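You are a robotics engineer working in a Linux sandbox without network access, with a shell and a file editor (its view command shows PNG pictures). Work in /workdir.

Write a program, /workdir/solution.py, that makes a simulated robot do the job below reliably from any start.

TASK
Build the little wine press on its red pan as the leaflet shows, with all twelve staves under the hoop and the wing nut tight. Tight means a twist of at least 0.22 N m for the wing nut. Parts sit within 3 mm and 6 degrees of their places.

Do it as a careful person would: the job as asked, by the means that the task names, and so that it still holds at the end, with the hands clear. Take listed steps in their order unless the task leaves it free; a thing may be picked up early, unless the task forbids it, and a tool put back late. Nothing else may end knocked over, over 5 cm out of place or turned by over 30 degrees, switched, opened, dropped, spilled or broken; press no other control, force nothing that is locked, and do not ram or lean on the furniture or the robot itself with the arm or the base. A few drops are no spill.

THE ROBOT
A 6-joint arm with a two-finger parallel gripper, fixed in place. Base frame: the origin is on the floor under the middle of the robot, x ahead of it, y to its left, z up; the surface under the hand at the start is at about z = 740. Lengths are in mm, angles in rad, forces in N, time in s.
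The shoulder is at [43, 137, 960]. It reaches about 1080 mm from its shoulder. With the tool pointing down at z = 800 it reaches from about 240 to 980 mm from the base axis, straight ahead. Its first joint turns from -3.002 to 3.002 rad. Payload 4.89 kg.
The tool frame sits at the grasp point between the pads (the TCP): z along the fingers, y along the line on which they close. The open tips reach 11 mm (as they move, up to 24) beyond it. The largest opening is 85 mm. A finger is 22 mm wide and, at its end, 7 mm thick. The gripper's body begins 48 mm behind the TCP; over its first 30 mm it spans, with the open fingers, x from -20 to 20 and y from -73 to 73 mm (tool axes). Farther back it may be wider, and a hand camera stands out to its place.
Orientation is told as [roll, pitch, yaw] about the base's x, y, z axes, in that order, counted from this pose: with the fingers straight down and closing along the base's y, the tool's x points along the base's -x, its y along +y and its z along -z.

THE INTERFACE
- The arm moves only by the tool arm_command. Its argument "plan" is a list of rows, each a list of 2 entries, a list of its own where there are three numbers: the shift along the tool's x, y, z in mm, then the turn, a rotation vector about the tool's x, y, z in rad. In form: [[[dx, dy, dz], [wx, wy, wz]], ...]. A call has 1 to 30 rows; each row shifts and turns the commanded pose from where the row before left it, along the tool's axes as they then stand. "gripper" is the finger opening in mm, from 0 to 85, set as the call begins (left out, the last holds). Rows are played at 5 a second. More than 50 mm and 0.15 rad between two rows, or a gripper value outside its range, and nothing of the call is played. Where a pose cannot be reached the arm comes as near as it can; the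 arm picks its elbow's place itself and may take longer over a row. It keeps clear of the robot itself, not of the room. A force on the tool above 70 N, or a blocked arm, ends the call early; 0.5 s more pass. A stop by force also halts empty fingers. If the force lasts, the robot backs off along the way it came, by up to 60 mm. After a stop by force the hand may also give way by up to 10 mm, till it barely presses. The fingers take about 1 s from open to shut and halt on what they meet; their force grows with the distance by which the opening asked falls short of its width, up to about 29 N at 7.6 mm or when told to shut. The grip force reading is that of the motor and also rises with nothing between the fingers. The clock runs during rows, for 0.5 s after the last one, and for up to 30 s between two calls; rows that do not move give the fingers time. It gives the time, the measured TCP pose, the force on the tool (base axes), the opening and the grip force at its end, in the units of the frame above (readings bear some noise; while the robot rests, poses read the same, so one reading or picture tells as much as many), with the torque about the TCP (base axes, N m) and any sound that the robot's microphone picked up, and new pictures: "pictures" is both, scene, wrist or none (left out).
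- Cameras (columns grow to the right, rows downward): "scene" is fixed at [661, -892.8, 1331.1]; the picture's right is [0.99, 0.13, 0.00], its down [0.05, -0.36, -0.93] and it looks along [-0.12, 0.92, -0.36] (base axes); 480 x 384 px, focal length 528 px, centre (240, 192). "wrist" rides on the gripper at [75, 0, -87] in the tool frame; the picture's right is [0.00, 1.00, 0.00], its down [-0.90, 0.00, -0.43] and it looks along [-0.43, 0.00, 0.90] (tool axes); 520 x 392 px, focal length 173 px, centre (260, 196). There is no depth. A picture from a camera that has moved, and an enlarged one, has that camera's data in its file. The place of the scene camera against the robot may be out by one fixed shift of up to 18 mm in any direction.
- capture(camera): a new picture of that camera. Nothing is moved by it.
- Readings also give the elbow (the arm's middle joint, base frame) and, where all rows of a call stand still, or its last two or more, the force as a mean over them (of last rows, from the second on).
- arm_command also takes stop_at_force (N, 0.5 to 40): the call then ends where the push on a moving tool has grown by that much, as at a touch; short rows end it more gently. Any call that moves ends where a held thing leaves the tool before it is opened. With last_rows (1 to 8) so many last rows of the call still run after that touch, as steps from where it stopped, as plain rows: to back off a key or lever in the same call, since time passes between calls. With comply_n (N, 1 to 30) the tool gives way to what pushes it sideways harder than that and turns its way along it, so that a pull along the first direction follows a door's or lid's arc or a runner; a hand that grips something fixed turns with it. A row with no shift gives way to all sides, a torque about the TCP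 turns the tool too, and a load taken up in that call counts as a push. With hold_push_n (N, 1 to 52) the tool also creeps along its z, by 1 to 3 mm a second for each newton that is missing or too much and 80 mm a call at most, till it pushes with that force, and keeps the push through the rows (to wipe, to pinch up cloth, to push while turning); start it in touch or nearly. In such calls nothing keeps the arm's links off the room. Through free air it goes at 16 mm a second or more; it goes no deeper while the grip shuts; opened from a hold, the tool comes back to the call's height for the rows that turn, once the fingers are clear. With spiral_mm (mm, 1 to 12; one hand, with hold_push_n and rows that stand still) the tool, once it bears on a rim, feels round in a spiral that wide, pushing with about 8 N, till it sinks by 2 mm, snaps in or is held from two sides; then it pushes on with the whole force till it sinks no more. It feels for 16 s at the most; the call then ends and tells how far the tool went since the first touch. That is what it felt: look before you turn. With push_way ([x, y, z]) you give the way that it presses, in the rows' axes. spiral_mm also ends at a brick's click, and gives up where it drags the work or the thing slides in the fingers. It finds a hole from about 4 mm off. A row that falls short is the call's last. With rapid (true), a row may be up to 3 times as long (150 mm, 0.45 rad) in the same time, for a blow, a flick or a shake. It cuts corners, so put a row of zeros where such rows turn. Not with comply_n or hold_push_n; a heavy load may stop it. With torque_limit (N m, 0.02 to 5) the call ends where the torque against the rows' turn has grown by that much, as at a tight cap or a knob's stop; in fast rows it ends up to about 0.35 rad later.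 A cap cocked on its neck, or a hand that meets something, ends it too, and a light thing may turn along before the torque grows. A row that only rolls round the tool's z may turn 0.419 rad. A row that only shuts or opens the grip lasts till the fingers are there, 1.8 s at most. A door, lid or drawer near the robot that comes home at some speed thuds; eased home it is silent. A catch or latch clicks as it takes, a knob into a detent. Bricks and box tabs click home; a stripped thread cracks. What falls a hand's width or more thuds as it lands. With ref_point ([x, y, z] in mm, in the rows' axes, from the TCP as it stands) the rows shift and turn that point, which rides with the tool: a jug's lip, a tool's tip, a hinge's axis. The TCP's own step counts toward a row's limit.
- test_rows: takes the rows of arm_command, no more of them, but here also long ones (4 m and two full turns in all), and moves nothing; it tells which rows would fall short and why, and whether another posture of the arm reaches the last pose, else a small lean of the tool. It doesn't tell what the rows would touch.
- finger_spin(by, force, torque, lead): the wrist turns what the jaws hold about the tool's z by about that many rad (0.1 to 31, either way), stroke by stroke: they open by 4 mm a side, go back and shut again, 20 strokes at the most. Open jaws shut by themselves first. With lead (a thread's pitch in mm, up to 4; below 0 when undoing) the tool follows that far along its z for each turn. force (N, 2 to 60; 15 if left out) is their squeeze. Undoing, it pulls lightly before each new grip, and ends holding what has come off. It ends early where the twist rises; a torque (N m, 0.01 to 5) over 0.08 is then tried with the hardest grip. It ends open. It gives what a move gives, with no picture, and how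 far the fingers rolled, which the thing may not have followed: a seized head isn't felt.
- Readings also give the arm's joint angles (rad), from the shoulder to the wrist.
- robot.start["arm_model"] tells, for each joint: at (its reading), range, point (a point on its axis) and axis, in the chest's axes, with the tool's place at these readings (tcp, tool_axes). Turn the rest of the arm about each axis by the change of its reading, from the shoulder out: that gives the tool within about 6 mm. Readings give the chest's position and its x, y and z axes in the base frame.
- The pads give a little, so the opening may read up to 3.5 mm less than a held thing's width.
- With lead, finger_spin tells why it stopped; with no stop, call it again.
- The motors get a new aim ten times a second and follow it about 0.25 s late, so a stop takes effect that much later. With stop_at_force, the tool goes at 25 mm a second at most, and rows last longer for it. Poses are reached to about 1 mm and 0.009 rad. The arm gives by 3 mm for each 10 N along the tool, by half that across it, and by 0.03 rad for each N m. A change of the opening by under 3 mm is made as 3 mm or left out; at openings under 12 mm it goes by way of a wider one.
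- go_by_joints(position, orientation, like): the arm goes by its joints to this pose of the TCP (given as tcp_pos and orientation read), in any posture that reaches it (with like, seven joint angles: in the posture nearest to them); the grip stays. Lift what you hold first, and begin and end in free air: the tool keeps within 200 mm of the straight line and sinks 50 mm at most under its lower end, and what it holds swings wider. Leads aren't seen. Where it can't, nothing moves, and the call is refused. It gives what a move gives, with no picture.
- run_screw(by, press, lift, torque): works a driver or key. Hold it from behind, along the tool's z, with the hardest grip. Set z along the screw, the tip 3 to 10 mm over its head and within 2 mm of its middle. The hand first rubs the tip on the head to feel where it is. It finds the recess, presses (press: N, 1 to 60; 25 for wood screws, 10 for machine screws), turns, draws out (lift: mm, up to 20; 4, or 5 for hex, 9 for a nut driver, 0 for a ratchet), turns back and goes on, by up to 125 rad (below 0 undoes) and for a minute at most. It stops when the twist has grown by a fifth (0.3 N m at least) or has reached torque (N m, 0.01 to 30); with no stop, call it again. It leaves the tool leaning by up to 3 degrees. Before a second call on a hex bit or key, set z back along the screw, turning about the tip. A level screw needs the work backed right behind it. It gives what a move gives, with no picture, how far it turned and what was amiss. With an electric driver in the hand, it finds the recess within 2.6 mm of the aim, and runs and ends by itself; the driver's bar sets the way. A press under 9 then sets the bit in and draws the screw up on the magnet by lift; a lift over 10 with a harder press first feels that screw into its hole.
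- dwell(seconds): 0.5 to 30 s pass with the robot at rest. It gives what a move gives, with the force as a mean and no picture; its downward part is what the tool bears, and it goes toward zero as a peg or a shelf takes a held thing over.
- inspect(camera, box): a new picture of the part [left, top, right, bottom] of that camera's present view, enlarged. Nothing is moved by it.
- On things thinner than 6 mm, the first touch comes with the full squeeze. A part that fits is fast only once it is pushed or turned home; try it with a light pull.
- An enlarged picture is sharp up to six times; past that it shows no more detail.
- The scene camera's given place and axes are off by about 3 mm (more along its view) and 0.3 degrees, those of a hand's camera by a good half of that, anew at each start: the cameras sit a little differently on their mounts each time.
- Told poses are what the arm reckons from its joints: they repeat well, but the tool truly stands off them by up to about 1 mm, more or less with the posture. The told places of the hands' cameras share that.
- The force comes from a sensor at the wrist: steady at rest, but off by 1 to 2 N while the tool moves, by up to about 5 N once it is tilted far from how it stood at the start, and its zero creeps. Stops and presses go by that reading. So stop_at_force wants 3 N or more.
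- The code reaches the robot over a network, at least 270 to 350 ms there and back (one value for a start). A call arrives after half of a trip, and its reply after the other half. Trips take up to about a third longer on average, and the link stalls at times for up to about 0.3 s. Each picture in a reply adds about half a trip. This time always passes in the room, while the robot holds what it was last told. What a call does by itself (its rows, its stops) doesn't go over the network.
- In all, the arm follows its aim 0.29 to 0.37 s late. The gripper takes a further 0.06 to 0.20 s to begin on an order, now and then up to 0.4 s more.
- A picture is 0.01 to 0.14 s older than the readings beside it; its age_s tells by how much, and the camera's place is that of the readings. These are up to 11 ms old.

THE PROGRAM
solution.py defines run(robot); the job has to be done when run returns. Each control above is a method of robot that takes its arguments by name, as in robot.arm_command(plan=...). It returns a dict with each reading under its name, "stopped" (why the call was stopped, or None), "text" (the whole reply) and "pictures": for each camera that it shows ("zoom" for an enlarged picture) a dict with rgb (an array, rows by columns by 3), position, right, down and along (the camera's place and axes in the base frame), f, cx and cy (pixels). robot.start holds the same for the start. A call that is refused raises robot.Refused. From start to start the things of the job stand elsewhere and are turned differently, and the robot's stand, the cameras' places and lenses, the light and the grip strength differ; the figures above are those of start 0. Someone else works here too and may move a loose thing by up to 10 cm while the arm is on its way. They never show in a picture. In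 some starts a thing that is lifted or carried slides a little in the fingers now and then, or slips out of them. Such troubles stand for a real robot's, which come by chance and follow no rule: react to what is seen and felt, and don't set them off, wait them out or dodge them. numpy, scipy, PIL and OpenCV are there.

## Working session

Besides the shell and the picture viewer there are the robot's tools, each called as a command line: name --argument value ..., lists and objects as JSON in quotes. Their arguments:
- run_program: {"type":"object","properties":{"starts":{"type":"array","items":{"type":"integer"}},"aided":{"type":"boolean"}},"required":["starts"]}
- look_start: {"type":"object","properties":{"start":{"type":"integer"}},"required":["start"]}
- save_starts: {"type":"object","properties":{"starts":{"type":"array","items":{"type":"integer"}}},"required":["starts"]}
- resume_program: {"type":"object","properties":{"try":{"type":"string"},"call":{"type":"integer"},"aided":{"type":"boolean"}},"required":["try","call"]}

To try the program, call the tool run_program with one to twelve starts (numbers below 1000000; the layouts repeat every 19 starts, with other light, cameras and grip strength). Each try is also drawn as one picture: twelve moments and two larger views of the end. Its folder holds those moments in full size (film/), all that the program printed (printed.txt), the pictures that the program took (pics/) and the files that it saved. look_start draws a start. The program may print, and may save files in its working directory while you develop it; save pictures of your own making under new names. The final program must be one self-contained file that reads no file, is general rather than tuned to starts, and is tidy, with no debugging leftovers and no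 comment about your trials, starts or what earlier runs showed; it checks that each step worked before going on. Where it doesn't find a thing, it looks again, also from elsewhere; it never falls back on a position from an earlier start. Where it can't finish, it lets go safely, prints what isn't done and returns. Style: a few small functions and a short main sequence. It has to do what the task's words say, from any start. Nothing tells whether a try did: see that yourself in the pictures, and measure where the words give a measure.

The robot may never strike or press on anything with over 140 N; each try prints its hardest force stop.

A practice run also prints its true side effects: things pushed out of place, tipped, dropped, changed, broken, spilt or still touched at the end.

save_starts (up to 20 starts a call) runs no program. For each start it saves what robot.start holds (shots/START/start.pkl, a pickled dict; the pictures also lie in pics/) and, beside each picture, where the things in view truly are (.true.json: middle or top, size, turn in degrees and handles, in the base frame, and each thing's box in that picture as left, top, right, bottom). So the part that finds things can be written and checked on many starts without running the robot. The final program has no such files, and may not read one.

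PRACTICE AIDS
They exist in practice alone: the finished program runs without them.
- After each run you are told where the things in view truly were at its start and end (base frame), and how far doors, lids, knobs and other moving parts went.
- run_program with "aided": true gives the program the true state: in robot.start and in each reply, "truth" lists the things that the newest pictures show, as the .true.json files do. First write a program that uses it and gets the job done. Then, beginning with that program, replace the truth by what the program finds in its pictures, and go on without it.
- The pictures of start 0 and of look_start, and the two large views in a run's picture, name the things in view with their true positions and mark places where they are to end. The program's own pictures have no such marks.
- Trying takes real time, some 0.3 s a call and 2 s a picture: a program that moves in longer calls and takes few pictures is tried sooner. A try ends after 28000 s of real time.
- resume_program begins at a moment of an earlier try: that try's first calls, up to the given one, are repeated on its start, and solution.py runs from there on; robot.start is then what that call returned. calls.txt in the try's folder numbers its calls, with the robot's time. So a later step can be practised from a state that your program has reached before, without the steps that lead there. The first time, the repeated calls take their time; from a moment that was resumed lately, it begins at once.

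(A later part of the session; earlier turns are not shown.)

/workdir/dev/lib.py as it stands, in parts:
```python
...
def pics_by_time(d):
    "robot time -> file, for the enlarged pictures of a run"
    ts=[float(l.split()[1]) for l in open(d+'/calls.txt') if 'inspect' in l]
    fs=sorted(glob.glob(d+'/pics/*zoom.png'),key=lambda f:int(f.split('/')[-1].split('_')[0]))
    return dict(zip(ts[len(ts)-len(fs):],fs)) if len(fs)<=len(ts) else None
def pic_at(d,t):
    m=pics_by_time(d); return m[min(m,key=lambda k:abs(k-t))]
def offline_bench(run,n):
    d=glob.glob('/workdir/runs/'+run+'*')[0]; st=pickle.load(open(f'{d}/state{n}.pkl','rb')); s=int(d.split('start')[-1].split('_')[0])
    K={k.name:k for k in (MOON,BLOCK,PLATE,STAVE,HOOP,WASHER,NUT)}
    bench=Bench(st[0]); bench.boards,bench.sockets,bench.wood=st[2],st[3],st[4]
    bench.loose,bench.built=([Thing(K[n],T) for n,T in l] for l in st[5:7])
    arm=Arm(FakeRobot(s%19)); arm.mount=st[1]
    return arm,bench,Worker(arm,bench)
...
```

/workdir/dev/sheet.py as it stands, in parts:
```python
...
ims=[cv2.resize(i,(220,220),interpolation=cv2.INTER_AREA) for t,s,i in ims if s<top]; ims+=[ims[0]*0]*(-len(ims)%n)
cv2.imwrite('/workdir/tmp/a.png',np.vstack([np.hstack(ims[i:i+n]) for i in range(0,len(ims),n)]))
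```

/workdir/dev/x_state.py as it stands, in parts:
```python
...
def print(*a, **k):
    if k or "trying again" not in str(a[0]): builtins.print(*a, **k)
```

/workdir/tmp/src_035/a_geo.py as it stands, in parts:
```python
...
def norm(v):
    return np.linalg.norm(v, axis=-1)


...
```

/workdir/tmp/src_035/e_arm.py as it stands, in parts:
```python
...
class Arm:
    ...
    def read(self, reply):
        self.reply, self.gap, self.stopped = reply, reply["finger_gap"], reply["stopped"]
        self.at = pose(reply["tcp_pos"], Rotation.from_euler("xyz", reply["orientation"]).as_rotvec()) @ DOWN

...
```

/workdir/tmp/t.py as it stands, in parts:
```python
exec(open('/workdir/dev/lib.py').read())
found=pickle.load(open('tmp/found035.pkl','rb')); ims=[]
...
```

run_program --starts '[132,133,134,135,136,137,138,139,140,141,142,143]'

```text
start 132: the program ran to its end; ended at 1252 s after 496 calls; force stops 0; side effects: none; picture: runs/036_start132/film.png
truly, at the start (base frame, mm): press pan middle [344.0, -512.0, 810.0], turned 19.0 degrees; oak stave middle [729.0, -331.0, 792.0], turned -133.0 degrees; oak stave middle [684.0, -378.0, 792.0], turned -133.0 degrees; oak stave middle [640.0, -426.0, 792.0], turned -133.0 degrees; oak stave middle [595.0, -473.0, 792.0], turned -133.0 degrees; oak stave middle [681.0, -286.0, 792.0], turned -133.0 degrees; oak stave middle [637.0, -334.0, 792.0], turned -133.0 degrees; oak stave middle [592.0, -381.0, 792.0], turned -133.0 degrees; oak stave middle [548.0, -428.0, 792.0], turned -133.0 degrees; oak stave middle [634.0, -242.0, 792.0], turned -133.0 degrees; oak stave middle [590.0, -289.0, 792.0], turned -133.0 degrees; oak stave middle [545.0, -336.0, 792.0], turned -133.0 degrees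; oak stave middle [500.0, -384.0, 792.0], turned -133.0 degrees; half-moon board middle [109.0, -621.0, 766.0], turned -80.0 degrees; pale block middle [598.0, -175.0, 759.0], turned 155.0 degrees; half-moon board middle [-33.0, -700.0, 766.0], turned 116.0 degrees
truly, at the end (base frame, mm): press pan middle [344.0, -511.0, 810.0], turned 19.0 degrees; oak stave middle [398.0, -509.0, 817.0], turned 79.0 degrees; oak stave middle [327.0, -557.0, 817.0], turned 169.0 degrees; oak stave middle [279.0, -486.0, 817.0], turned -101.0 degrees; oak stave middle [350.0, -439.0, 817.0], turned -11.0 degrees; oak stave middle [384.0, -536.0, 817.0], turned 49.0 degrees; oak stave middle [300.0, -543.0, 817.0], turned 139.0 degrees; oak stave middle [293.0, -458.0, 817.0], turned -131.0 degrees; oak stave middle [379.0, -452.0, 817.0], turned -41.0 degrees; oak stave middle [358.0, -554.0, 817.0], turned 19.0 degrees; oak stave middle [282.0, -517.0, 817.0], turned 109.0 degrees; oak stave middle [319.0, -440.0, 817.0], turned -161.0 degrees; oak stave middle [396.0, -478.0, 817.0], turned -71.0 degrees; half-moon board middle [330.0, -472.0, 791.0], turned 19.0 degrees; pale block middle [364.0, -489.0, 812.0], turned 19.0 degrees; half-moon board middle [347.0, -523.0, 791.0], turned -162.0 degrees
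The wing nut is tight, at 0.50 N m.

start 133: the program ran to its end; ended at 1270 s after 491 calls; force stops 0; side effects: none; picture: runs/036_start133/film.png
truly, at the start (base frame, mm): press pan middle [513.0, 454.0, 810.0], turned 129.0 degrees; oak stave middle [276.0, 797.0, 792.0], turned -49.0 degrees; oak stave middle [319.0, 748.0, 792.0], turned -49.0 degrees; oak stave middle [362.0, 699.0, 792.0], turned -49.0 degrees; oak stave middle [404.0, 650.0, 792.0], turned -49.0 degrees; oak stave middle [227.0, 754.0, 792.0], turned -49.0 degrees; oak stave middle [270.0, 705.0, 792.0], turned -49.0 degrees; oak stave middle [313.0, 656.0, 792.0], turned -49.0 degrees; oak stave middle [356.0, 607.0, 792.0], turned -49.0 degrees; oak stave middle [178.0, 711.0, 792.0], turned -49.0 degrees; oak stave middle [221.0, 662.0, 792.0], turned -49.0 degrees; oak stave middle [264.0, 613.0, 792.0], turned -49.0 degrees; oak stave middle [307.0, 564.0, 792.0], turned -49.0 degrees; half-moon board middle [545.0, 165.0, 766.0], turned -41.0 degrees; pale block middle [202.0, 599.0, 759.0], turned -171.0 degrees; half-moon board middle [679.0, 32.0, 766.0], turned 125.0 degrees
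truly, at the end (base frame, mm): press pan middle [513.0, 454.0, 810.0], turned 129.0 degrees; oak stave middle [522.0, 501.0, 817.0], turned 159.0 degrees; oak stave middle [557.0, 423.0, 817.0], turned -111.0 degrees; oak stave middle [480.0, 389.0, 817.0], turned 159.0 degrees; oak stave middle [445.0, 466.0, 817.0], turned -111.0 degrees; oak stave middle [548.0, 483.0, 817.0], turned 129.0 degrees; oak stave middle [540.0, 398.0, 817.0], turned -141.0 degrees; oak stave middle [454.0, 407.0, 817.0], turned 129.0 degrees; oak stave middle [463.0, 492.0, 817.0], turned -141.0 degrees; oak stave middle [492.0, 504.0, 817.0], turned 9.0 degrees; oak stave middle [560.0, 454.0, 817.0], turned -81.0 degrees; oak stave middle [511.0, 386.0, 817.0], turned -171.0 degrees; oak stave middle [442.0, 435.0, 817.0], turned -81.0 degrees; half-moon board middle [481.0, 428.0, 791.0], turned 129.0 degrees; pale block middle [519.0, 423.0, 812.0], turned -51.0 degrees; half-moon board middle [522.0, 462.0, 791.0], turned -51.0 degrees
The wing nut is tight, at 0.42 N m.

start 134: the program ran to its end; ended at 1200 s after 465 calls; force stops 0; side effects: none; picture: runs/036_start134/film.png
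truly, at the start (base frame, mm): press pan middle [388.0, -541.0, 810.0], turned 143.0 degrees; oak stave middle [766.0, -368.0, 792.0], turned -138.0 degrees; oak stave middle [718.0, -412.0, 792.0], turned -138.0 degrees; oak stave middle [670.0, -455.0, 792.0], turned -138.0 degrees; oak stave middle [622.0, -499.0, 792.0], turned -138.0 degrees; oak stave middle [722.0, -320.0, 792.0], turned -138.0 degrees; oak stave middle [674.0, -364.0, 792.0], turned -138.0 degrees; oak stave middle [626.0, -407.0, 792.0], turned -138.0 degrees; oak stave middle [578.0, -451.0, 792.0], turned -138.0 degrees; oak stave middle [679.0, -272.0, 792.0], turned -138.0 degrees; oak stave middle [630.0, -316.0, 792.0], turned -138.0 degrees; oak stave middle [582.0, -359.0, 792.0], turned -138.0 degrees; oak stave middle [534.0, -403.0, 792.0], turned -138.0 degrees; half-moon board middle [151.0, -678.0, 766.0], turned -129.0 degrees; pale block middle [624.0, -190.0, 759.0], turned -19.0 degrees; half-moon board middle [70.0, -780.0, 766.0], turned -129.0 degrees
truly, at the end (base frame, mm): press pan middle [388.0, -541.0, 810.0], turned 143.0 degrees; oak stave middle [356.0, -497.0, 817.0], turned 23.0 degrees; oak stave middle [434.0, -530.0, 817.0], turned 113.0 degrees; oak stave middle [401.0, -608.0, 817.0], turned 23.0 degrees; oak stave middle [323.0, -576.0, 817.0], turned -67.0 degrees; oak stave middle [386.0, -494.0, 817.0], turned 173.0 degrees; oak stave middle [438.0, -560.0, 817.0], turned 83.0 degrees; oak stave middle [371.0, -612.0, 817.0], turned 173.0 degrees; oak stave middle [415.0, -505.0, 817.0], turned 143.0 degrees; oak stave middle [427.0, -589.0, 817.0], turned 52.0 degrees; oak stave middle [342.0, -600.0, 817.0], turned 143.0 degrees; oak stave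 middle [332.0, -516.0, 817.0], turned -127.0 degrees; half-moon board middle [363.0, -574.0, 791.0], turned 142.0 degrees; pale block middle [358.0, -537.0, 812.0], turned -37.0 degrees; half-moon board middle [394.0, -532.0, 791.0], turned -37.0 degrees; pale block middle [400.0, -569.0, 812.0], turned -37.0 degrees
The wing nut is tight, at 0.53 N m.

start 135: the program ran to its end; ended at 1196 s after 456 calls; force stops 0; side effects: none; picture: runs/036_start135/film.png
truly, at the start (base frame, mm): press pan middle [627.0, -148.0, 810.0], turned 96.0 degrees; oak stave middle [746.0, 268.0, 792.0], turned -92.0 degrees; oak stave middle [744.0, 204.0, 792.0], turned -92.0 degrees; oak stave middle [742.0, 139.0, 792.0], turned -92.0 degrees; oak stave middle [740.0, 74.0, 792.0], turned -92.0 degrees; oak stave middle [681.0, 270.0, 792.0], turned -92.0 degrees; oak stave middle [679.0, 205.0, 792.0], turned -92.0 degrees; oak stave middle [677.0, 141.0, 792.0], turned -92.0 degrees; oak stave middle [675.0, 76.0, 792.0], turned -92.0 degrees; oak stave middle [616.0, 272.0, 792.0], turned -92.0 degrees; oak stave middle [614.0, 207.0, 792.0], turned -92.0 degrees; oak stave middle [612.0, 142.0, 792.0], turned -92.0 degrees; oak stave middle [610.0, 77.0, 792.0], turned -92.0 degrees; half-moon board middle [469.0, -375.0, 766.0], turned 152.0 degrees; pale block middle [558.0, 143.0, 759.0], turned -6.0 degrees; half-moon board middle [458.0, -526.0, 765.0], turned -109.0 degrees
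truly, at the end (base frame, mm): press pan middle [627.0, -148.0, 810.0], turned 96.0 degrees; oak stave middle [637.0, -95.0, 817.0], turned 156.0 degrees; oak stave middle [668.0, -174.0, 817.0], turned 66.0 degrees; oak stave middle [588.0, -205.0, 817.0], turned 156.0 degrees; oak stave middle [558.0, -125.0, 817.0], turned -114.0 degrees; oak stave middle [662.0, -114.0, 817.0], turned 126.0 degrees; oak stave middle [648.0, -198.0, 817.0], turned -144.0 degrees; oak stave middle [577.0, -101.0, 817.0], turned 36.0 degrees; oak stave middle [672.0, -144.0, 817.0], turned 96.0 degrees; oak stave middle [619.0, -210.0, 817.0], turned -174.0 degrees; oak stave middle [553.0, -156.0, 817.0], turned 96.0 degrees; oak stave middle [606.0, -90.0, 817.0], turned 6.0 degrees; half-moon board middle [586.0, -152.0, 791.0], turned 96.0 degrees; pale block middle [616.0, -177.0, 812.0], turned 97.0 degrees; half-moon board middle [639.0, -147.0, 791.0], turned -84.0 degrees; pale block middle [609.0, -122.0, 812.0], turned -82.0 degrees
The wing nut is tight, at 0.45 N m.

start 136: the program ran to its end; ended at 1372 s after 541 calls; force stops 0; side effects: none; picture: runs/036_start136/film.png
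truly, at the start (base frame, mm): press pan middle [524.0, 483.0, 810.0], turned -133.0 degrees; oak stave middle [336.0, 866.0, 792.0], turned -45.0 degrees; oak stave middle [382.0, 820.0, 792.0], turned -45.0 degrees; oak stave middle [428.0, 774.0, 792.0], turned -45.0 degrees; oak stave middle [474.0, 728.0, 792.0], turned -45.0 degrees; oak stave middle [290.0, 820.0, 792.0], turned -45.0 degrees; oak stave middle [336.0, 774.0, 792.0], turned -45.0 degrees; oak stave middle [382.0, 728.0, 792.0], turned -45.0 degrees; oak stave middle [428.0, 682.0, 792.0], turned -45.0 degrees; oak stave middle [244.0, 774.0, 792.0], turned -45.0 degrees; oak stave middle [290.0, 728.0, 792.0], turned -45.0 degrees; oak stave middle [336.0, 682.0, 792.0], turned -45.0 degrees; oak stave middle [382.0, 636.0, 792.0], turned -45.0 degrees; half-moon board middle [592.0, 235.0, 766.0], turned 45.0 degrees; pale block middle [364.0, 904.0, 755.0], turned 24.0 degrees; half-moon board middle [703.0, 125.0, 766.0], turned -34.0 degrees
truly, at the end (base frame, mm): press pan middle [524.0, 483.0, 810.0], turned -133.0 degrees; oak stave middle [579.0, 433.0, 817.0], turned -133.0 degrees; oak stave middle [490.0, 514.0, 817.0], turned -133.0 degrees; oak stave middle [575.0, 518.0, 817.0], turned 137.0 degrees; oak stave middle [552.0, 416.0, 817.0], turned -163.0 degrees; oak stave middle [478.0, 456.0, 817.0], turned 107.0 degrees; oak stave middle [516.0, 531.0, 817.0], turned -163.0 degrees; oak stave middle [592.0, 491.0, 817.0], turned -72.0 degrees; oak stave middle [476.0, 486.0, 817.0], turned -103.0 degrees; oak stave middle [548.0, 531.0, 817.0], turned 167.0 degrees; oak stave middle [593.0, 460.0, 817.0], turned -103.0 degrees; oak stave middle [494.0, 429.0, 817.0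], turned 138.0 degrees; half-moon board middle [555.0, 455.0, 791.0], turned -132.0 degrees; pale block middle [516.0, 453.0, 812.0], turned 48.0 degrees; half-moon board middle [515.0, 492.0, 791.0], turned 47.0 degrees; pale block middle [552.0, 493.0, 812.0], turned 47.0 degrees
The wing nut is tight, at 0.54 N m.

start 137: the program ran to its end; ended at 1231 s after 470 calls; force stops 0; side effects: none; picture: runs/036_start137/film.png
truly, at the start (base frame, mm): press pan middle [279.0, -452.0, 810.0], turned 122.0 degrees; oak stave middle [640.0, -238.0, 792.0], turned -132.0 degrees; oak stave middle [597.0, -286.0, 792.0], turned -132.0 degrees; oak stave middle [553.0, -334.0, 792.0], turned -132.0 degrees; oak stave middle [510.0, -382.0, 792.0], turned -132.0 degrees; oak stave middle [592.0, -194.0, 792.0], turned -132.0 degrees; oak stave middle [548.0, -242.0, 792.0], turned -132.0 degrees; oak stave middle [505.0, -291.0, 792.0], turned -132.0 degrees; oak stave middle [461.0, -339.0, 792.0], turned -132.0 degrees; oak stave middle [544.0, -151.0, 792.0], turned -132.0 degrees; oak stave middle [500.0, -199.0, 792.0], turned -132.0 degrees; oak stave middle [457.0, -247.0, 792.0], turned -132.0 degrees; oak stave middle [413.0, -295.0, 792.0], turned -132.0 degrees; half-moon board middle [20.0, -543.0, 766.0], turned 149.0 degrees; pale block middle [609.0, -124.0, 755.0], turned 133.0 degrees; half-moon board middle [-105.0, -683.0, 766.0], turned -151.0 degrees
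truly, at the end (base frame, mm): press pan middle [279.0, -452.0, 810.0], turned 122.0 degrees; oak stave middle [264.0, -400.0, 817.0], turned -178.0 degrees; oak stave middle [326.0, -458.0, 817.0], turned 92.0 degrees; oak stave middle [268.0, -520.0, 817.0], turned 2.0 degrees; oak stave middle [206.0, -463.0, 817.0], turned -88.0 degrees; oak stave middle [294.0, -407.0, 817.0], turned 152.0 degrees; oak stave middle [319.0, -488.0, 817.0], turned 62.0 degrees; oak stave middle [238.0, -513.0, 817.0], turned -28.0 degrees; oak stave middle [213.0, -432.0, 817.0], turned -118.0 degrees; oak stave middle [317.0, -428.0, 817.0], turned 122.0 degrees; oak stave middle [298.0, -510.0, 817.0], turned 32.0 degrees; oak stave middle [216.0, -492.0, 817.0], turned -58.0 degrees; oak stave middle [234.0, -409.0, 817.0], turned -148.0 degrees; half-moon board middle [244.0, -474.0, 791.0], turned 122.0 degrees; pale block middle [251.0, -437.0, 812.0], turned -57.0 degrees; half-moon board middle [288.0, -445.0, 791.0], turned -58.0 degrees
The wing nut is tight, at 0.56 N m.

start 138: the program ran to its end; ended at 1099 s after 437 calls; force stops 0; side effects: none; picture: runs/036_start138/film.png
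truly, at the start (base frame, mm): press pan middle [541.0, 371.0, 810.0], turned -67.0 degrees; oak stave middle [363.0, 745.0, 792.0], turned -46.0 degrees; oak stave middle [408.0, 698.0, 792.0], turned -46.0 degrees; oak stave middle [453.0, 652.0, 792.0], turned -46.0 degrees; oak stave middle [498.0, 605.0, 792.0], turned -46.0 degrees; oak stave middle [316.0, 700.0, 792.0], turned -46.0 degrees; oak stave middle [361.0, 653.0, 792.0], turned -46.0 degrees; oak stave middle [407.0, 606.0, 792.0], turned -46.0 degrees; oak stave middle [452.0, 560.0, 792.0], turned -46.0 degrees; oak stave middle [270.0, 655.0, 792.0], turned -46.0 degrees; oak stave middle [315.0, 608.0, 792.0], turned -46.0 degrees; oak stave middle [360.0, 561.0, 792.0], turned -46.0 degrees; oak stave middle [405.0, 515.0, 792.0], turned -46.0 degrees; half-moon board middle [651.0, 144.0, 766.0], turned -45.0 degrees; pale block middle [148.0, 583.0, 759.0], turned 8.0 degrees; half-moon board middle [755.0, -37.0, 764.0], turned 97.0 degrees
truly, at the end (base frame, mm): press pan middle [541.0, 371.0, 810.0], turned -67.0 degrees; oak stave middle [548.0, 318.0, 817.0], turned 172.0 degrees; oak stave middle [495.0, 385.0, 817.0], turned -98.0 degrees; oak stave middle [563.0, 437.0, 817.0], turned 173.0 degrees; oak stave middle [614.0, 369.0, 817.0], turned 83.0 degrees; oak stave middle [519.0, 329.0, 817.0], turned 142.0 degrees; oak stave middle [508.0, 413.0, 817.0], turned -127.0 degrees; oak stave middle [592.0, 425.0, 817.0], turned 143.0 degrees; oak stave middle [603.0, 341.0, 817.0], turned 53.0 degrees; oak stave middle [532.0, 433.0, 817.0], turned -157.0 degrees; oak stave middle [610.0, 400.0, 817.0], turned -68.0 degrees; oak stave middle [578.0, 321.0, 817.0], turned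 23.0 degrees; half-moon board middle [580.0, 387.0, 791.0], turned -67.0 degrees; pale block middle [566.0, 352.0, 812.0], turned -67.0 degrees; half-moon board middle [530.0, 366.0, 791.0], turned 112.0 degrees; pale block middle [545.0, 402.0, 812.0], turned -67.0 degrees
The wing nut is tight, at 0.46 N m.

start 139: the program ran to its end; ended at 1321 s after 504 calls; force stops 0; side effects: none; picture: runs/036_start139/film.png
truly, at the start (base frame, mm): press pan middle [625.0, -182.0, 810.0], turned -97.0 degrees; oak stave middle [753.0, 217.0, 792.0], turned -93.0 degrees; oak stave middle [750.0, 152.0, 792.0], turned -93.0 degrees; oak stave middle [747.0, 87.0, 792.0], turned -93.0 degrees; oak stave middle [744.0, 22.0, 792.0], turned -93.0 degrees; oak stave middle [689.0, 220.0, 792.0], turned -93.0 degrees; oak stave middle [685.0, 155.0, 792.0], turned -93.0 degrees; oak stave middle [682.0, 90.0, 792.0], turned -93.0 degrees; oak stave middle [679.0, 25.0, 792.0], turned -93.0 degrees; oak stave middle [624.0, 223.0, 792.0], turned -93.0 degrees; oak stave middle [621.0, 158.0, 792.0], turned -93.0 degrees; oak stave middle [617.0, 93.0, 792.0], turned -93.0 degrees; oak stave middle [614.0, 28.0, 792.0], turned -93.0 degrees; half-moon board middle [520.0, -425.0, 766.0], turned -92.0 degrees; pale block middle [604.0, 282.0, 749.0], turned -72.0 degrees; half-moon board middle [472.0, -595.0, 766.0], turned -111.0 degrees
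truly, at the end (base frame, mm): press pan middle [625.0, -182.0, 810.0], turned -97.0 degrees; oak stave middle [605.0, -232.0, 817.0], turned 143.0 degrees; oak stave middle [593.0, -148.0, 817.0], turned -127.0 degrees; oak stave middle [676.0, -136.0, 817.0], turned -37.0 degrees; oak stave middle [688.0, -221.0, 817.0], turned 53.0 degrees; oak stave middle [581.0, -177.0, 817.0], turned 83.0 degrees; oak stave middle [647.0, -125.0, 817.0], turned 173.0 degrees; oak stave middle [700.0, -191.0, 817.0], turned -97.0 degrees; oak stave middle [633.0, -244.0, 817.0], turned -7.0 degrees; oak stave middle [617.0, -129.0, 817.0], turned -157.0 degrees; oak stave middle [696.0, -161.0, 817.0], turned -67.0 degrees; oak stave middle [663.0, -239.0, 817.0], turned 23.0 degrees; half-moon board middle [667.0, -188.0, 791.0], turned -97.0 degrees; pale block middle [637.0, -212.0, 812.0], turned 84.0 degrees; half-moon board middle [614.0, -181.0, 791.0], turned 83.0 degrees; pale block middle [644.0, -158.0, 812.0], turned -97.0 degrees
The wing nut is tight, at 0.43 N m.

start 140: the program ran to its end; ended at 1292 s after 499 calls; force stops 0; side effects: none; picture: runs/036_start140/film.png
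truly, at the start (base frame, mm): press pan middle [516.0, 462.0, 810.0], turned 126.0 degrees; oak stave middle [320.0, 859.0, 792.0], turned -44.0 degrees; oak stave middle [367.0, 814.0, 792.0], turned -44.0 degrees; oak stave middle [414.0, 769.0, 792.0], turned -44.0 degrees; oak stave middle [460.0, 723.0, 792.0], turned -44.0 degrees; oak stave middle [275.0, 813.0, 792.0], turned -44.0 degrees; oak stave middle [322.0, 767.0, 792.0], turned -44.0 degrees; oak stave middle [368.0, 722.0, 792.0], turned -44.0 degrees; oak stave middle [415.0, 677.0, 792.0], turned -44.0 degrees; oak stave middle [230.0, 766.0, 792.0], turned -44.0 degrees; oak stave middle [277.0, 721.0, 792.0], turned -44.0 degrees; oak stave middle [323.0, 675.0, 792.0], turned -44.0 degrees; oak stave middle [370.0, 630.0, 792.0], turned -44.0 degrees; half-moon board middle [666.0, 176.0, 766.0], turned -32.0 degrees; pale block middle [220.0, 708.0, 759.0], turned -114.0 degrees; half-moon board middle [722.0, 80.0, 766.0], turned 62.0 degrees
truly, at the end (base frame, mm): press pan middle [516.0, 462.0, 810.0], turned 126.0 degrees; oak stave middle [498.0, 513.0, 817.0], turned -174.0 degrees; oak stave middle [564.0, 459.0, 817.0], turned -84.0 degrees; oak stave middle [445.0, 447.0, 817.0], turned -84.0 degrees; oak stave middle [529.0, 509.0, 817.0], turned 156.0 degrees; oak stave middle [559.0, 429.0, 817.0], turned -114.0 degrees; oak stave middle [479.0, 399.0, 817.0], turned 156.0 degrees; oak stave middle [450.0, 478.0, 817.0], turned -114.0 degrees; oak stave middle [553.0, 488.0, 817.0], turned 126.0 degrees; oak stave middle [539.0, 405.0, 817.0], turned -144.0 degrees; oak stave middle [456.0, 419.0, 817.0], turned 126.0 degrees; oak stave middle [469.0, 502.0, 817.0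], turned -144.0 degrees; half-moon board middle [483.0, 438.0, 791.0], turned 126.0 degrees; pale block middle [489.0, 476.0, 812.0], turned 127.0 degrees; half-moon board middle [525.0, 470.0, 791.0], turned -54.0 degrees; pale block middle [520.0, 432.0, 812.0], turned -54.0 degrees
The wing nut is tight, at 0.46 N m.

start 141: the program ran to its end; ended at 1138 s after 461 calls; force stops 0; side effects: none; picture: runs/036_start141/film.png
truly, at the start (base frame, mm): press pan middle [487.0, 458.0, 810.0], turned 88.0 degrees; oak stave middle [294.0, 832.0, 792.0], turned -44.0 degrees; oak stave middle [340.0, 786.0, 792.0], turned -44.0 degrees; oak stave middle [387.0, 741.0, 792.0], turned -44.0 degrees; oak stave middle [433.0, 695.0, 792.0], turned -44.0 degrees; oak stave middle [248.0, 785.0, 792.0], turned -44.0 degrees; oak stave middle [295.0, 740.0, 792.0], turned -44.0 degrees; oak stave middle [341.0, 694.0, 792.0], turned -44.0 degrees; oak stave middle [388.0, 649.0, 792.0], turned -44.0 degrees; oak stave middle [203.0, 739.0, 792.0], turned -44.0 degrees; oak stave middle [249.0, 693.0, 792.0], turned -44.0 degrees; oak stave middle [296.0, 648.0, 792.0], turned -44.0 degrees; oak stave middle [342.0, 602.0, 792.0], turned -44.0 degrees; half-moon board middle [571.0, 172.0, 766.0], turned -19.0 degrees; pale block middle [120.0, 656.0, 759.0], turned -62.0 degrees; half-moon board middle [667.0, 98.0, 766.0], turned -76.0 degrees
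truly, at the end (base frame, mm): press pan middle [487.0, 458.0, 810.0], turned 88.0 degrees; oak stave middle [505.0, 509.0, 817.0], turned 148.0 degrees; oak stave middle [523.0, 426.0, 817.0], turned -122.0 degrees; oak stave middle [422.0, 490.0, 817.0], turned -122.0 degrees; oak stave middle [526.0, 486.0, 817.0], turned -62.0 degrees; oak stave middle [501.0, 406.0, 817.0], turned -152.0 degrees; oak stave middle [419.0, 430.0, 817.0], turned -62.0 degrees; oak stave middle [444.0, 511.0, 817.0], turned -152.0 degrees; oak stave middle [532.0, 456.0, 817.0], turned -92.0 degrees; oak stave middle [412.0, 461.0, 817.0], turned -92.0 degrees; oak stave middle [475.0, 518.0, 817.0], turned 178.0 degrees; half-moon board middle [445.0, 460.0, 791.0], turned 88.0 degrees; pale block middle [474.0, 486.0, 812.0], turned -92.0 degrees; half-moon board middle [498.0, 458.0, 791.0], turned -92.0 degrees; pale block middle [472.0, 432.0, 812.0], turned -92.0 degrees; pressure plate middle [473.0, 459.0, 831.0], turned 126.0 degrees
The wing nut is tight, at 0.45 N m.

start 142: the program ran to its end; ended at 1093 s after 439 calls; force stops 0; side effects: none; picture: runs/036_start142/film.png
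truly, at the start (base frame, mm): press pan middle [595.0, -16.0, 810.0], turned -76.0 degrees; oak stave middle [728.0, 390.0, 792.0], turned -86.0 degrees; oak stave middle [733.0, 326.0, 792.0], turned -86.0 degrees; oak stave middle [738.0, 261.0, 792.0], turned -86.0 degrees; oak stave middle [743.0, 196.0, 792.0], turned -86.0 degrees; oak stave middle [663.0, 385.0, 792.0], turned -86.0 degrees; oak stave middle [668.0, 321.0, 792.0], turned -86.0 degrees; oak stave middle [673.0, 256.0, 792.0], turned -86.0 degrees; oak stave middle [678.0, 191.0, 792.0], turned -86.0 degrees; oak stave middle [598.0, 381.0, 792.0], turned -86.0 degrees; oak stave middle [603.0, 316.0, 792.0], turned -86.0 degrees; oak stave middle [608.0, 251.0, 792.0], turned -86.0 degrees; oak stave middle [613.0, 186.0, 792.0], turned -86.0 degrees; half-moon board middle [465.0, -296.0, 766.0], turned 11.0 degrees; pale block middle [500.0, 438.0, 749.0], turned -98.0 degrees; half-moon board middle [491.0, -454.0, 766.0], turned 153.0 degrees
truly, at the end (base frame, mm): press pan middle [595.0, -16.0, 810.0], turned -76.0 degrees; oak stave middle [592.0, -70.0, 817.0], turned 164.0 degrees; oak stave middle [552.0, 5.0, 817.0], turned -106.0 degrees; oak stave middle [627.0, 45.0, 817.0], turned 164.0 degrees; oak stave middle [667.0, -29.0, 817.0], turned -106.0 degrees; oak stave middle [568.0, 32.0, 817.0], turned -136.0 degrees; oak stave middle [653.0, 29.0, 817.0], turned 134.0 degrees; oak stave middle [651.0, -56.0, 817.0], turned -136.0 degrees; oak stave middle [551.0, -26.0, 817.0], turned 104.0 degrees; oak stave middle [595.0, 46.0, 817.0], turned -167.0 degrees; oak stave middle [667.0, 2.0, 817.0], turned 103.0 degrees; oak stave middle [623.0, -71.0, 817.0], turned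 -166.0 degrees; half-moon board middle [636.0, -6.0, 791.0], turned -77.0 degrees; pale block middle [616.0, -40.0, 812.0], turned 40.0 degrees; half-moon board middle [583.0, -19.0, 791.0], turned 104.0 degrees; pale block middle [602.0, 14.0, 812.0], turned -75.0 degrees
The wing nut is tight, at 0.44 N m.

start 143: the program ran to its end; ended at 1140 s after 448 calls; force stops 0; side effects: none; picture: runs/036_start143/film.png
truly, at the start (base frame, mm): press pan middle [698.0, -170.0, 810.0], turned -33.0 degrees; oak stave middle [850.0, 224.0, 792.0], turned -90.0 degrees; oak stave middle [850.0, 159.0, 792.0], turned -90.0 degrees; oak stave middle [850.0, 94.0, 792.0], turned -90.0 degrees; oak stave middle [850.0, 29.0, 792.0], turned -90.0 degrees; oak stave middle [785.0, 224.0, 792.0], turned -90.0 degrees; oak stave middle [785.0, 159.0, 792.0], turned -90.0 degrees; oak stave middle [785.0, 94.0, 792.0], turned -90.0 degrees; oak stave middle [785.0, 29.0, 792.0], turned -90.0 degrees; oak stave middle [720.0, 224.0, 792.0], turned -90.0 degrees; oak stave middle [720.0, 159.0, 792.0], turned -90.0 degrees; oak stave middle [720.0, 94.0, 792.0], turned -90.0 degrees; oak stave middle [720.0, 29.0, 792.0], turned -90.0 degrees; half-moon board middle [631.0, -423.0, 766.0], turned 16.0 degrees; pale block middle [594.0, 131.0, 759.0], turned -44.0 degrees; half-moon board middle [612.0, -538.0, 766.0], turned -90.0 degrees
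truly, at the end (base frame, mm): press pan middle [698.0, -171.0, 810.0], turned -33.0 degrees; oak stave middle [733.0, -211.0, 817.0], turned -153.0 degrees; oak stave middle [653.0, -185.0, 817.0], turned 117.0 degrees; oak stave middle [678.0, -104.0, 817.0], turned 27.0 degrees; oak stave middle [759.0, -131.0, 817.0], turned -63.0 degrees; oak stave middle [703.0, -218.0, 817.0], turned 177.0 degrees; oak stave middle [646.0, -154.0, 817.0], turned 87.0 degrees; oak stave middle [709.0, -98.0, 817.0], turned -3.0 degrees; oak stave middle [766.0, -161.0, 817.0], turned -93.0 degrees; oak stave middle [673.0, -208.0, 817.0], turned 147.0 degrees; oak stave middle [656.0, -125.0, 817.0], turned -123.0 degrees; oak stave middle [739.0, -108.0, 817.0], turned -33.0 degrees; oak stave middle [756.0, -191.0, 817.0], turned 57.0 degrees; half-moon board middle [721.0, -135.0, 791.0], turned -33.0 degrees; pale block middle [684.0, -143.0, 812.0], turned -33.0 degrees; half-moon board middle [692.0, -180.0, 791.0], turned 147.0 degrees
The wing nut is tight, at 0.44 N m.
```

```bash
cd /workdir; for d in runs/036*; do echo -n "${d:9}: "; grep -E "MISHAP|candidates|drag|spiral|push|touched" $d/log.txt | sed 's/MISHAP //' | cut -c1-75 | tr '\n' ';' | sed 's/  */ /g'; echo; done; echo; sed -n '/== step 2/,/== step 4/p' runs/036_start142/log.txt | cut -c1-130
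```

```text
start132:  369 push [-0.12, -0.82, -1.48] [-0.9, 2.0, 8.5] None; 404 push [-0.32, 0.02, -1.11] [2.6, 2.2, 7.9] None; 439 push [0.31, -0.09, -0.09] [0.2, 2.1, 8.0] None; 473 push [0.05, -0.71, -0.47] [-0.1, 2.7, 8.0] None; 625 push [1.04, 0.05, -0.22] [0.1, 2.5, 9.3] None; 720 push [0.11, 0.21, -0.15] [-0.4, 2.1, 7.8] None; 741 the part slipped out of the fingers;candidates [(0.41, 0.79, [213.0, -750.0, 758.0], 0), (0.16, 0.13, [197.0, -; 809 it is no longer there;candidates [(0.36, 0.8, [148.0, -735.0, 758.0], 0), (0.19, 0.15, [136.0, -7;
start133:  192 push [0.24, -0.05, 2.9] [-0.8, 0.9, -0.4] None; 242 it is no longer there;candidates [(0.35, 0.77, [257.0, 534.0, 758.0], 1), (0.1, 0.44, [325.0, 676; 616 push [0.44, -0.08, 1.58] [-0.7, -1.0, 7.5] None; 801 the part slipped out of the fingers;candidates [(0.22, 0.72, [410.0, 520.0, 774.0], 42), (0.14, 0.51, [418.0, 6;
start134:  513 push [0.08, 0.15, 5.21] [-0.1, 0.7, 0.6] None; 531 spiral [1.48, 0.55, -1.09] [-5.8, -1.4, 8.7] None; 749 the part slipped out of the fingers;candidates [(0.38, 0.87, [241.0, -765.0, 758.0], 0), (0.19, 0.18, [261.0, -;
start135:  342 push [0.76, -0.28, -1.44] [-0.8, -1.2, 8.5] None; 380 push [0.4, -0.19, -1.41] [-0.8, -0.2, 5.9] None; 628 push [0.69, 0.35, 0.8] [-1.8, 0.3, 7.8] None;
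start136:  177 the fingers find no room round it; 465 push [0.05, -0.23, -0.64] [-1.9, -0.5, 6.4] None; 741 the part slipped out of the fingers;candidates [(0.36, 0.61, [272.0, 798.0, 755.0], 91), (0.14, 0.43, [290.0, 8; 827 push [0.36, -0.45, 14.19] [-0.5, -2.5, 8.3] None; 844 spiral [1.86, -2.25, 12.89] [-1.9, -0.3, 3.3] None; 853 push [0.26, -1.17, 13.96] [-0.2, -2.3, 8.2] None; 870 spiral [2.06, -2.67, 13.26] [-0.2, 0.2, 3.9] None; 879 push [-0.21, -1.03, 13.89] [-0.4, -3.9, 7.9] None; 896 spiral [1.79, -2.63, 13.09] [-0.5, 1.2, 2.8] None; 896 it does not go into its place;candidates [(0.36, 0.74, [670.0, 229.0, 761.0], 90), (0.12, 0.4, [519.0, 43;
start137:  156 the part slipped out of the fingers;candidates [(0.21, 0.62, [-110.0, -687.0, 764.0], 13), (0.14, 0.22, [-90.0,; 791 push [0.47, -0.75, -1.89] [-0.8, 1.1, 8.3] None;
start138:  478 push [-0.29, 0.58, 0.01] [-1.1, -0.3, 7.2] None; 520 push [0.09, 0.41, 13.81] [-1.2, -0.3, 8.8] None; 524 spiral [-0.61, -0.09, -0.39] [0.3, 0.4, 1.2] stopped in row 12: it san; 561 push [0.18, 0.55, 0.35] [-0.9, -0.1, 7.3] None; 709 push [0.01, 0.44, -0.15] [-1.4, -0.5, 7.2] None;
start139:  114 it is no longer there;candidates [(0.34, 0.69, [526.0, -497.0, 766.0], 0), (0.17, 0.26, [522.0, -; 476 push [0.67, -0.13, -1.52] [-1.4, 1.1, 7.4] None;candidates [(0.11, 0.35, [598.0, -591.0, 749.0], 52), (0.11, 0.3, [597.0, -; 879 it is not near where it was;
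start140: candidates [(0.1, 0.36, [562.0, 519.0, 762.0], 105), (0.1, 0.29, [494.0, 52; 281 it is not near where it was;
start141:  275 push [-0.13, -0.08, 1.31] [-1.8, -2.2, 8.8] None; 522 push [-0.04, 0.78, 0.53] [-1.5, -0.5, 6.0] None; 711 push [0.34, 0.62, -0.55] [-1.4, -1.1, 6.6] None;
start142:  455 push [0.44, 0.56, -1.12] [-0.9, 0.0, 7.9] None;
start143:  596 push [0.01, 0.09, -1.1] [-1.4, 0.4, 7.3] None;

 171 == step 2
 175 seen pale block 0.73 [0.3, 0.0, 2.0, 0.1, -0.8, 0.1]
 175 plan True 0.46 width 66 tilts [10, 10]
 179 last 0.89 [-0.3, -0.2, 0.0, 0.0, 0.0, -0.1]
 184 grip 66.1 [-0.2, -0.5, -0.7, -0.1, -0.0, 0.3]
 193 held 0.76 0.85 gap 66.1 [0.0, -0.0, -0.3, 0.0, 0.0, -0.0]
 193 guide 0.91 [-0.5, 0.0, 0.5, -0.0, -0.0, 0.0]
 200 down [0.48, -0.6, 3.79] [1.2, 0.5, 2.0] True
 204 lies 0.89 [-0.7, -0.6, -0.1, -0.0, -0.0, 0.4]
 204 == step 3
 214 seen pale block 0.92 [-0.0, 0.5, 0.8, 0.3, 2.4, 0.1]
 214 plan True 0.48 width 66 tilts [10, 10]
 217 last 0.9 [-0.2, -0.2, 0.0, 0.0, 0.0, -0.0]
 223 grip 66.1 [-0.3, -0.1, -0.5, -0.0, 0.2, 0.1]
 235 held 0.81 0.87 gap 66.1 [0.3, -0.1, -1.6, 0.0, -0.0, 0.0]
 235 guide 0.87 [-0.3, -0.2, 0.3, -0.0, -0.0, -0.0]
 241 down [0.22, 0.42, 1.43] [-0.1, -0.3, 0.6] True
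 245 lies 0.92 [0.4, -0.4, 0.1, -0.0, -0.0, 0.2]
 245 == step 4
```

```bash
cd /workdir; cat > dev/ends.py <<'EOF'
"last close picture of each try, and the measured end state"
exec(open('/workdir/dev/lib.py').read())
ims=[]
for d in sorted(glob.glob('/workdir/runs/'+sys.argv[1]+'*')):
    m=pics_by_time(d); L=open(d+'/log.txt').read().splitlines()
    lies=[l for l in L if ' lies ' in l]; t=int(lies[-1].split()[0])
    ts=[int(l.split()[0]) for l in L if ' guide ' in l]
    im=cv2.imread(pic_at(d,ts[-1])); cv2.putText(im,d[-3:],(3,30),0,1,(255,0,0),2); ims.append(cv2.resize(im,(390,294),interpolation=cv2.INTER_AREA))
    offs=np.array([eval(l[l.index('['):]) for l in lies]); nut=[l for l in L if ' nut ' in l and 'seen' not in l and 'MISHAP' not in l and l.split()[1]=='nut']
    print(d[-3:],len(lies),'worst shift %.1f'%norm(offs[:,:3]).max(),'worst tilt %.1f'%norm(offs[:,3:5]).max(),'least share',min(float(l.split()[2]) for l in lies),nut[-1][5:60] if nut else '')
n=4; ims+=[ims[0]*0]*(-len(ims)%n)
cv2.imwrite('/workdir/tmp/a.png',np.vstack([np.hstack(ims[i:i+n]) for i in range(0,len(ims),n)]))
EOF
python3 dev/ends.py 036
```

```text
132 20 worst shift 1.3 worst tilt 0.2 least share 0.83 nut 0.86 [-0.1, -0.2, 109.6, -0.0, 0.0, 149.5] 23.2
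133 20 worst shift 1.6 worst tilt 0.5 least share 0.79 nut 0.86 [0.1, -0.2, 110.4, 0.0, 0.1, 154.2] 23.4
134 20 worst shift 1.4 worst tilt 0.1 least share 0.77 nut 0.88 [-0.1, 0.1, 109.9, 0.0, -0.0, 22.6] 31.5
135 20 worst shift 1.0 worst tilt 0.2 least share 0.8 nut 0.86 [-0.2, -0.2, 110.7, 0.0, 0.0, 117.4] 31.5
136 20 worst shift 1.5 worst tilt 0.1 least share 0.81 nut 0.84 [0.0, 0.2, 110.2, 0.0, 0.0, 56.8] 24.0
137 20 worst shift 1.0 worst tilt 0.2 least share 0.8 nut 0.85 [0.0, -0.0, 110.3, 0.0, 0.0, 24.6] 31.8
138 20 worst shift 1.3 worst tilt 0.1 least share 0.79 nut 0.87 [0.0, 0.1, 110.1, 0.0, -0.0, -31.8] 23.2
139 20 worst shift 0.9 worst tilt 0.2 least share 0.81 nut 0.87 [0.0, -0.1, 110.5, 0.0, -0.0, -62.8] 31.9
140 20 worst shift 1.2 worst tilt 0.3 least share 0.84 nut 0.9 [-0.1, -0.2, 110.2, 0.0, 0.0, 149.2] 23.5
141 21 worst shift 1.1 worst tilt 0.2 least share 0.41 nut 0.87 [0.1, -0.5, 111.0, -0.0, 0.0, -3.5] 24.3
142 20 worst shift 1.4 worst tilt 0.1 least share 0.78 nut 0.88 [0.1, -0.1, 109.6, 0.0, 0.0, -63.0] 32.3
143 20 worst shift 1.4 worst tilt 0.2 least share 0.79 nut 0.88 [0.1, -0.1, 110.1, -0.0, -0.0, 55.7] 31.5
```

View /workdir/tmp/a.png

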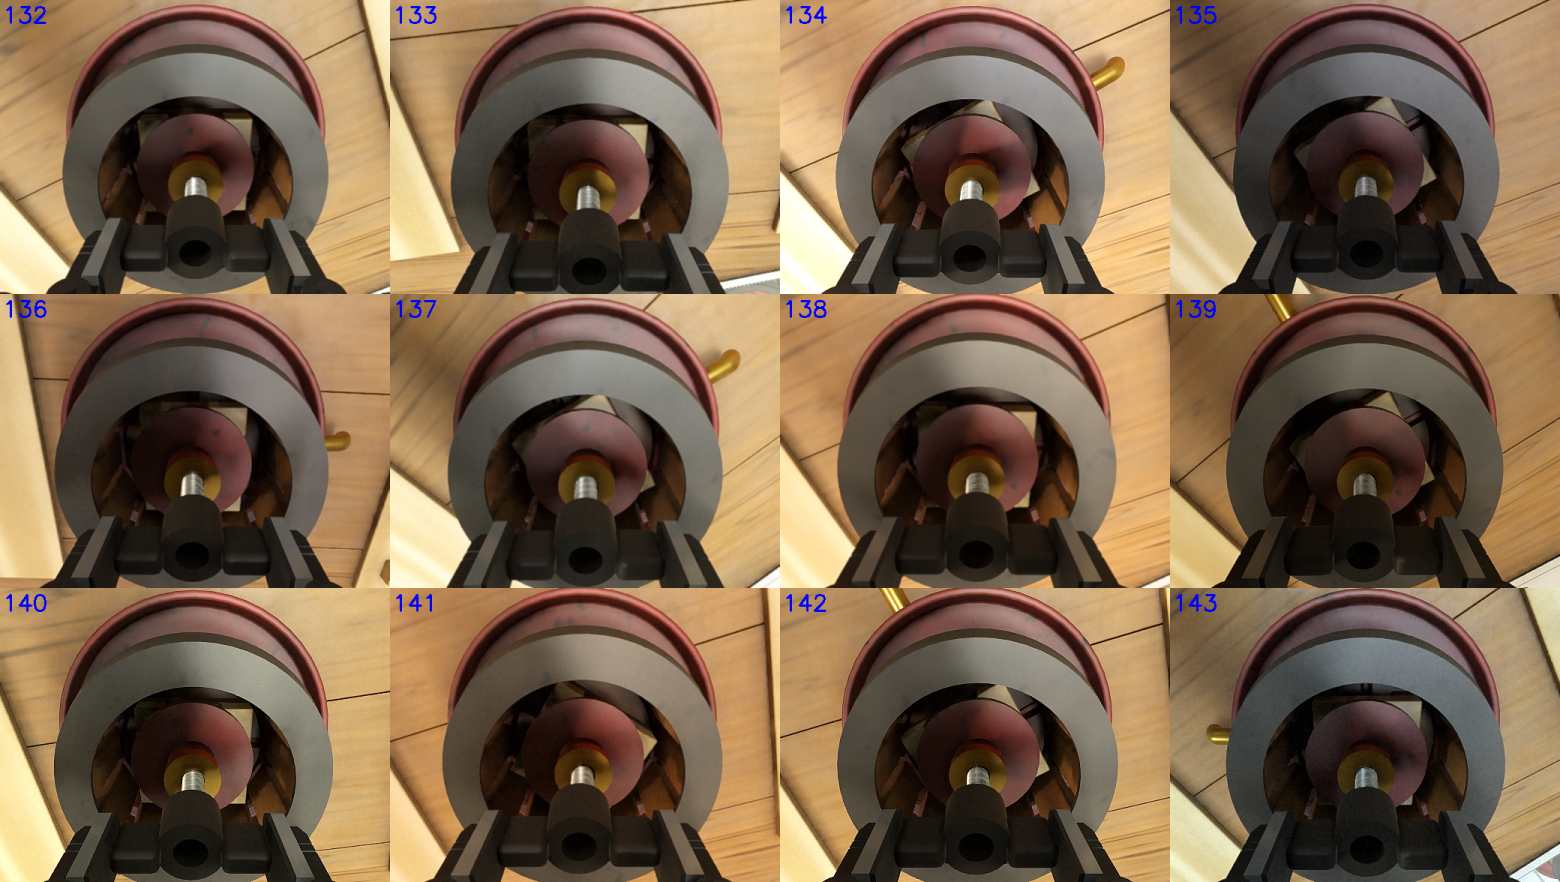

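```bash
cd /workdir; ls; cat dev/build.sh; wc -l src/*.py
```

```text
__pycache__
dev
pics
runs
shots
solution.py
src
start0
tmp
#!/bin/sh
# usage: dev/build.sh [extra files]  -> solution.py
cd /workdir; cat src/*.py "$@" > solution.py; python3 -m py_compile solution.py && wc -l solution.py
  197 src/a_geo.py
  128 src/b_parts.py
  155 src/c_fit.py
  133 src/d_find.py
  178 src/e_arm.py
   59 src/f_pan.py
  187 src/g_bench.py
   95 src/h_plan.py
  369 src/i_work.py
 1501 total
```

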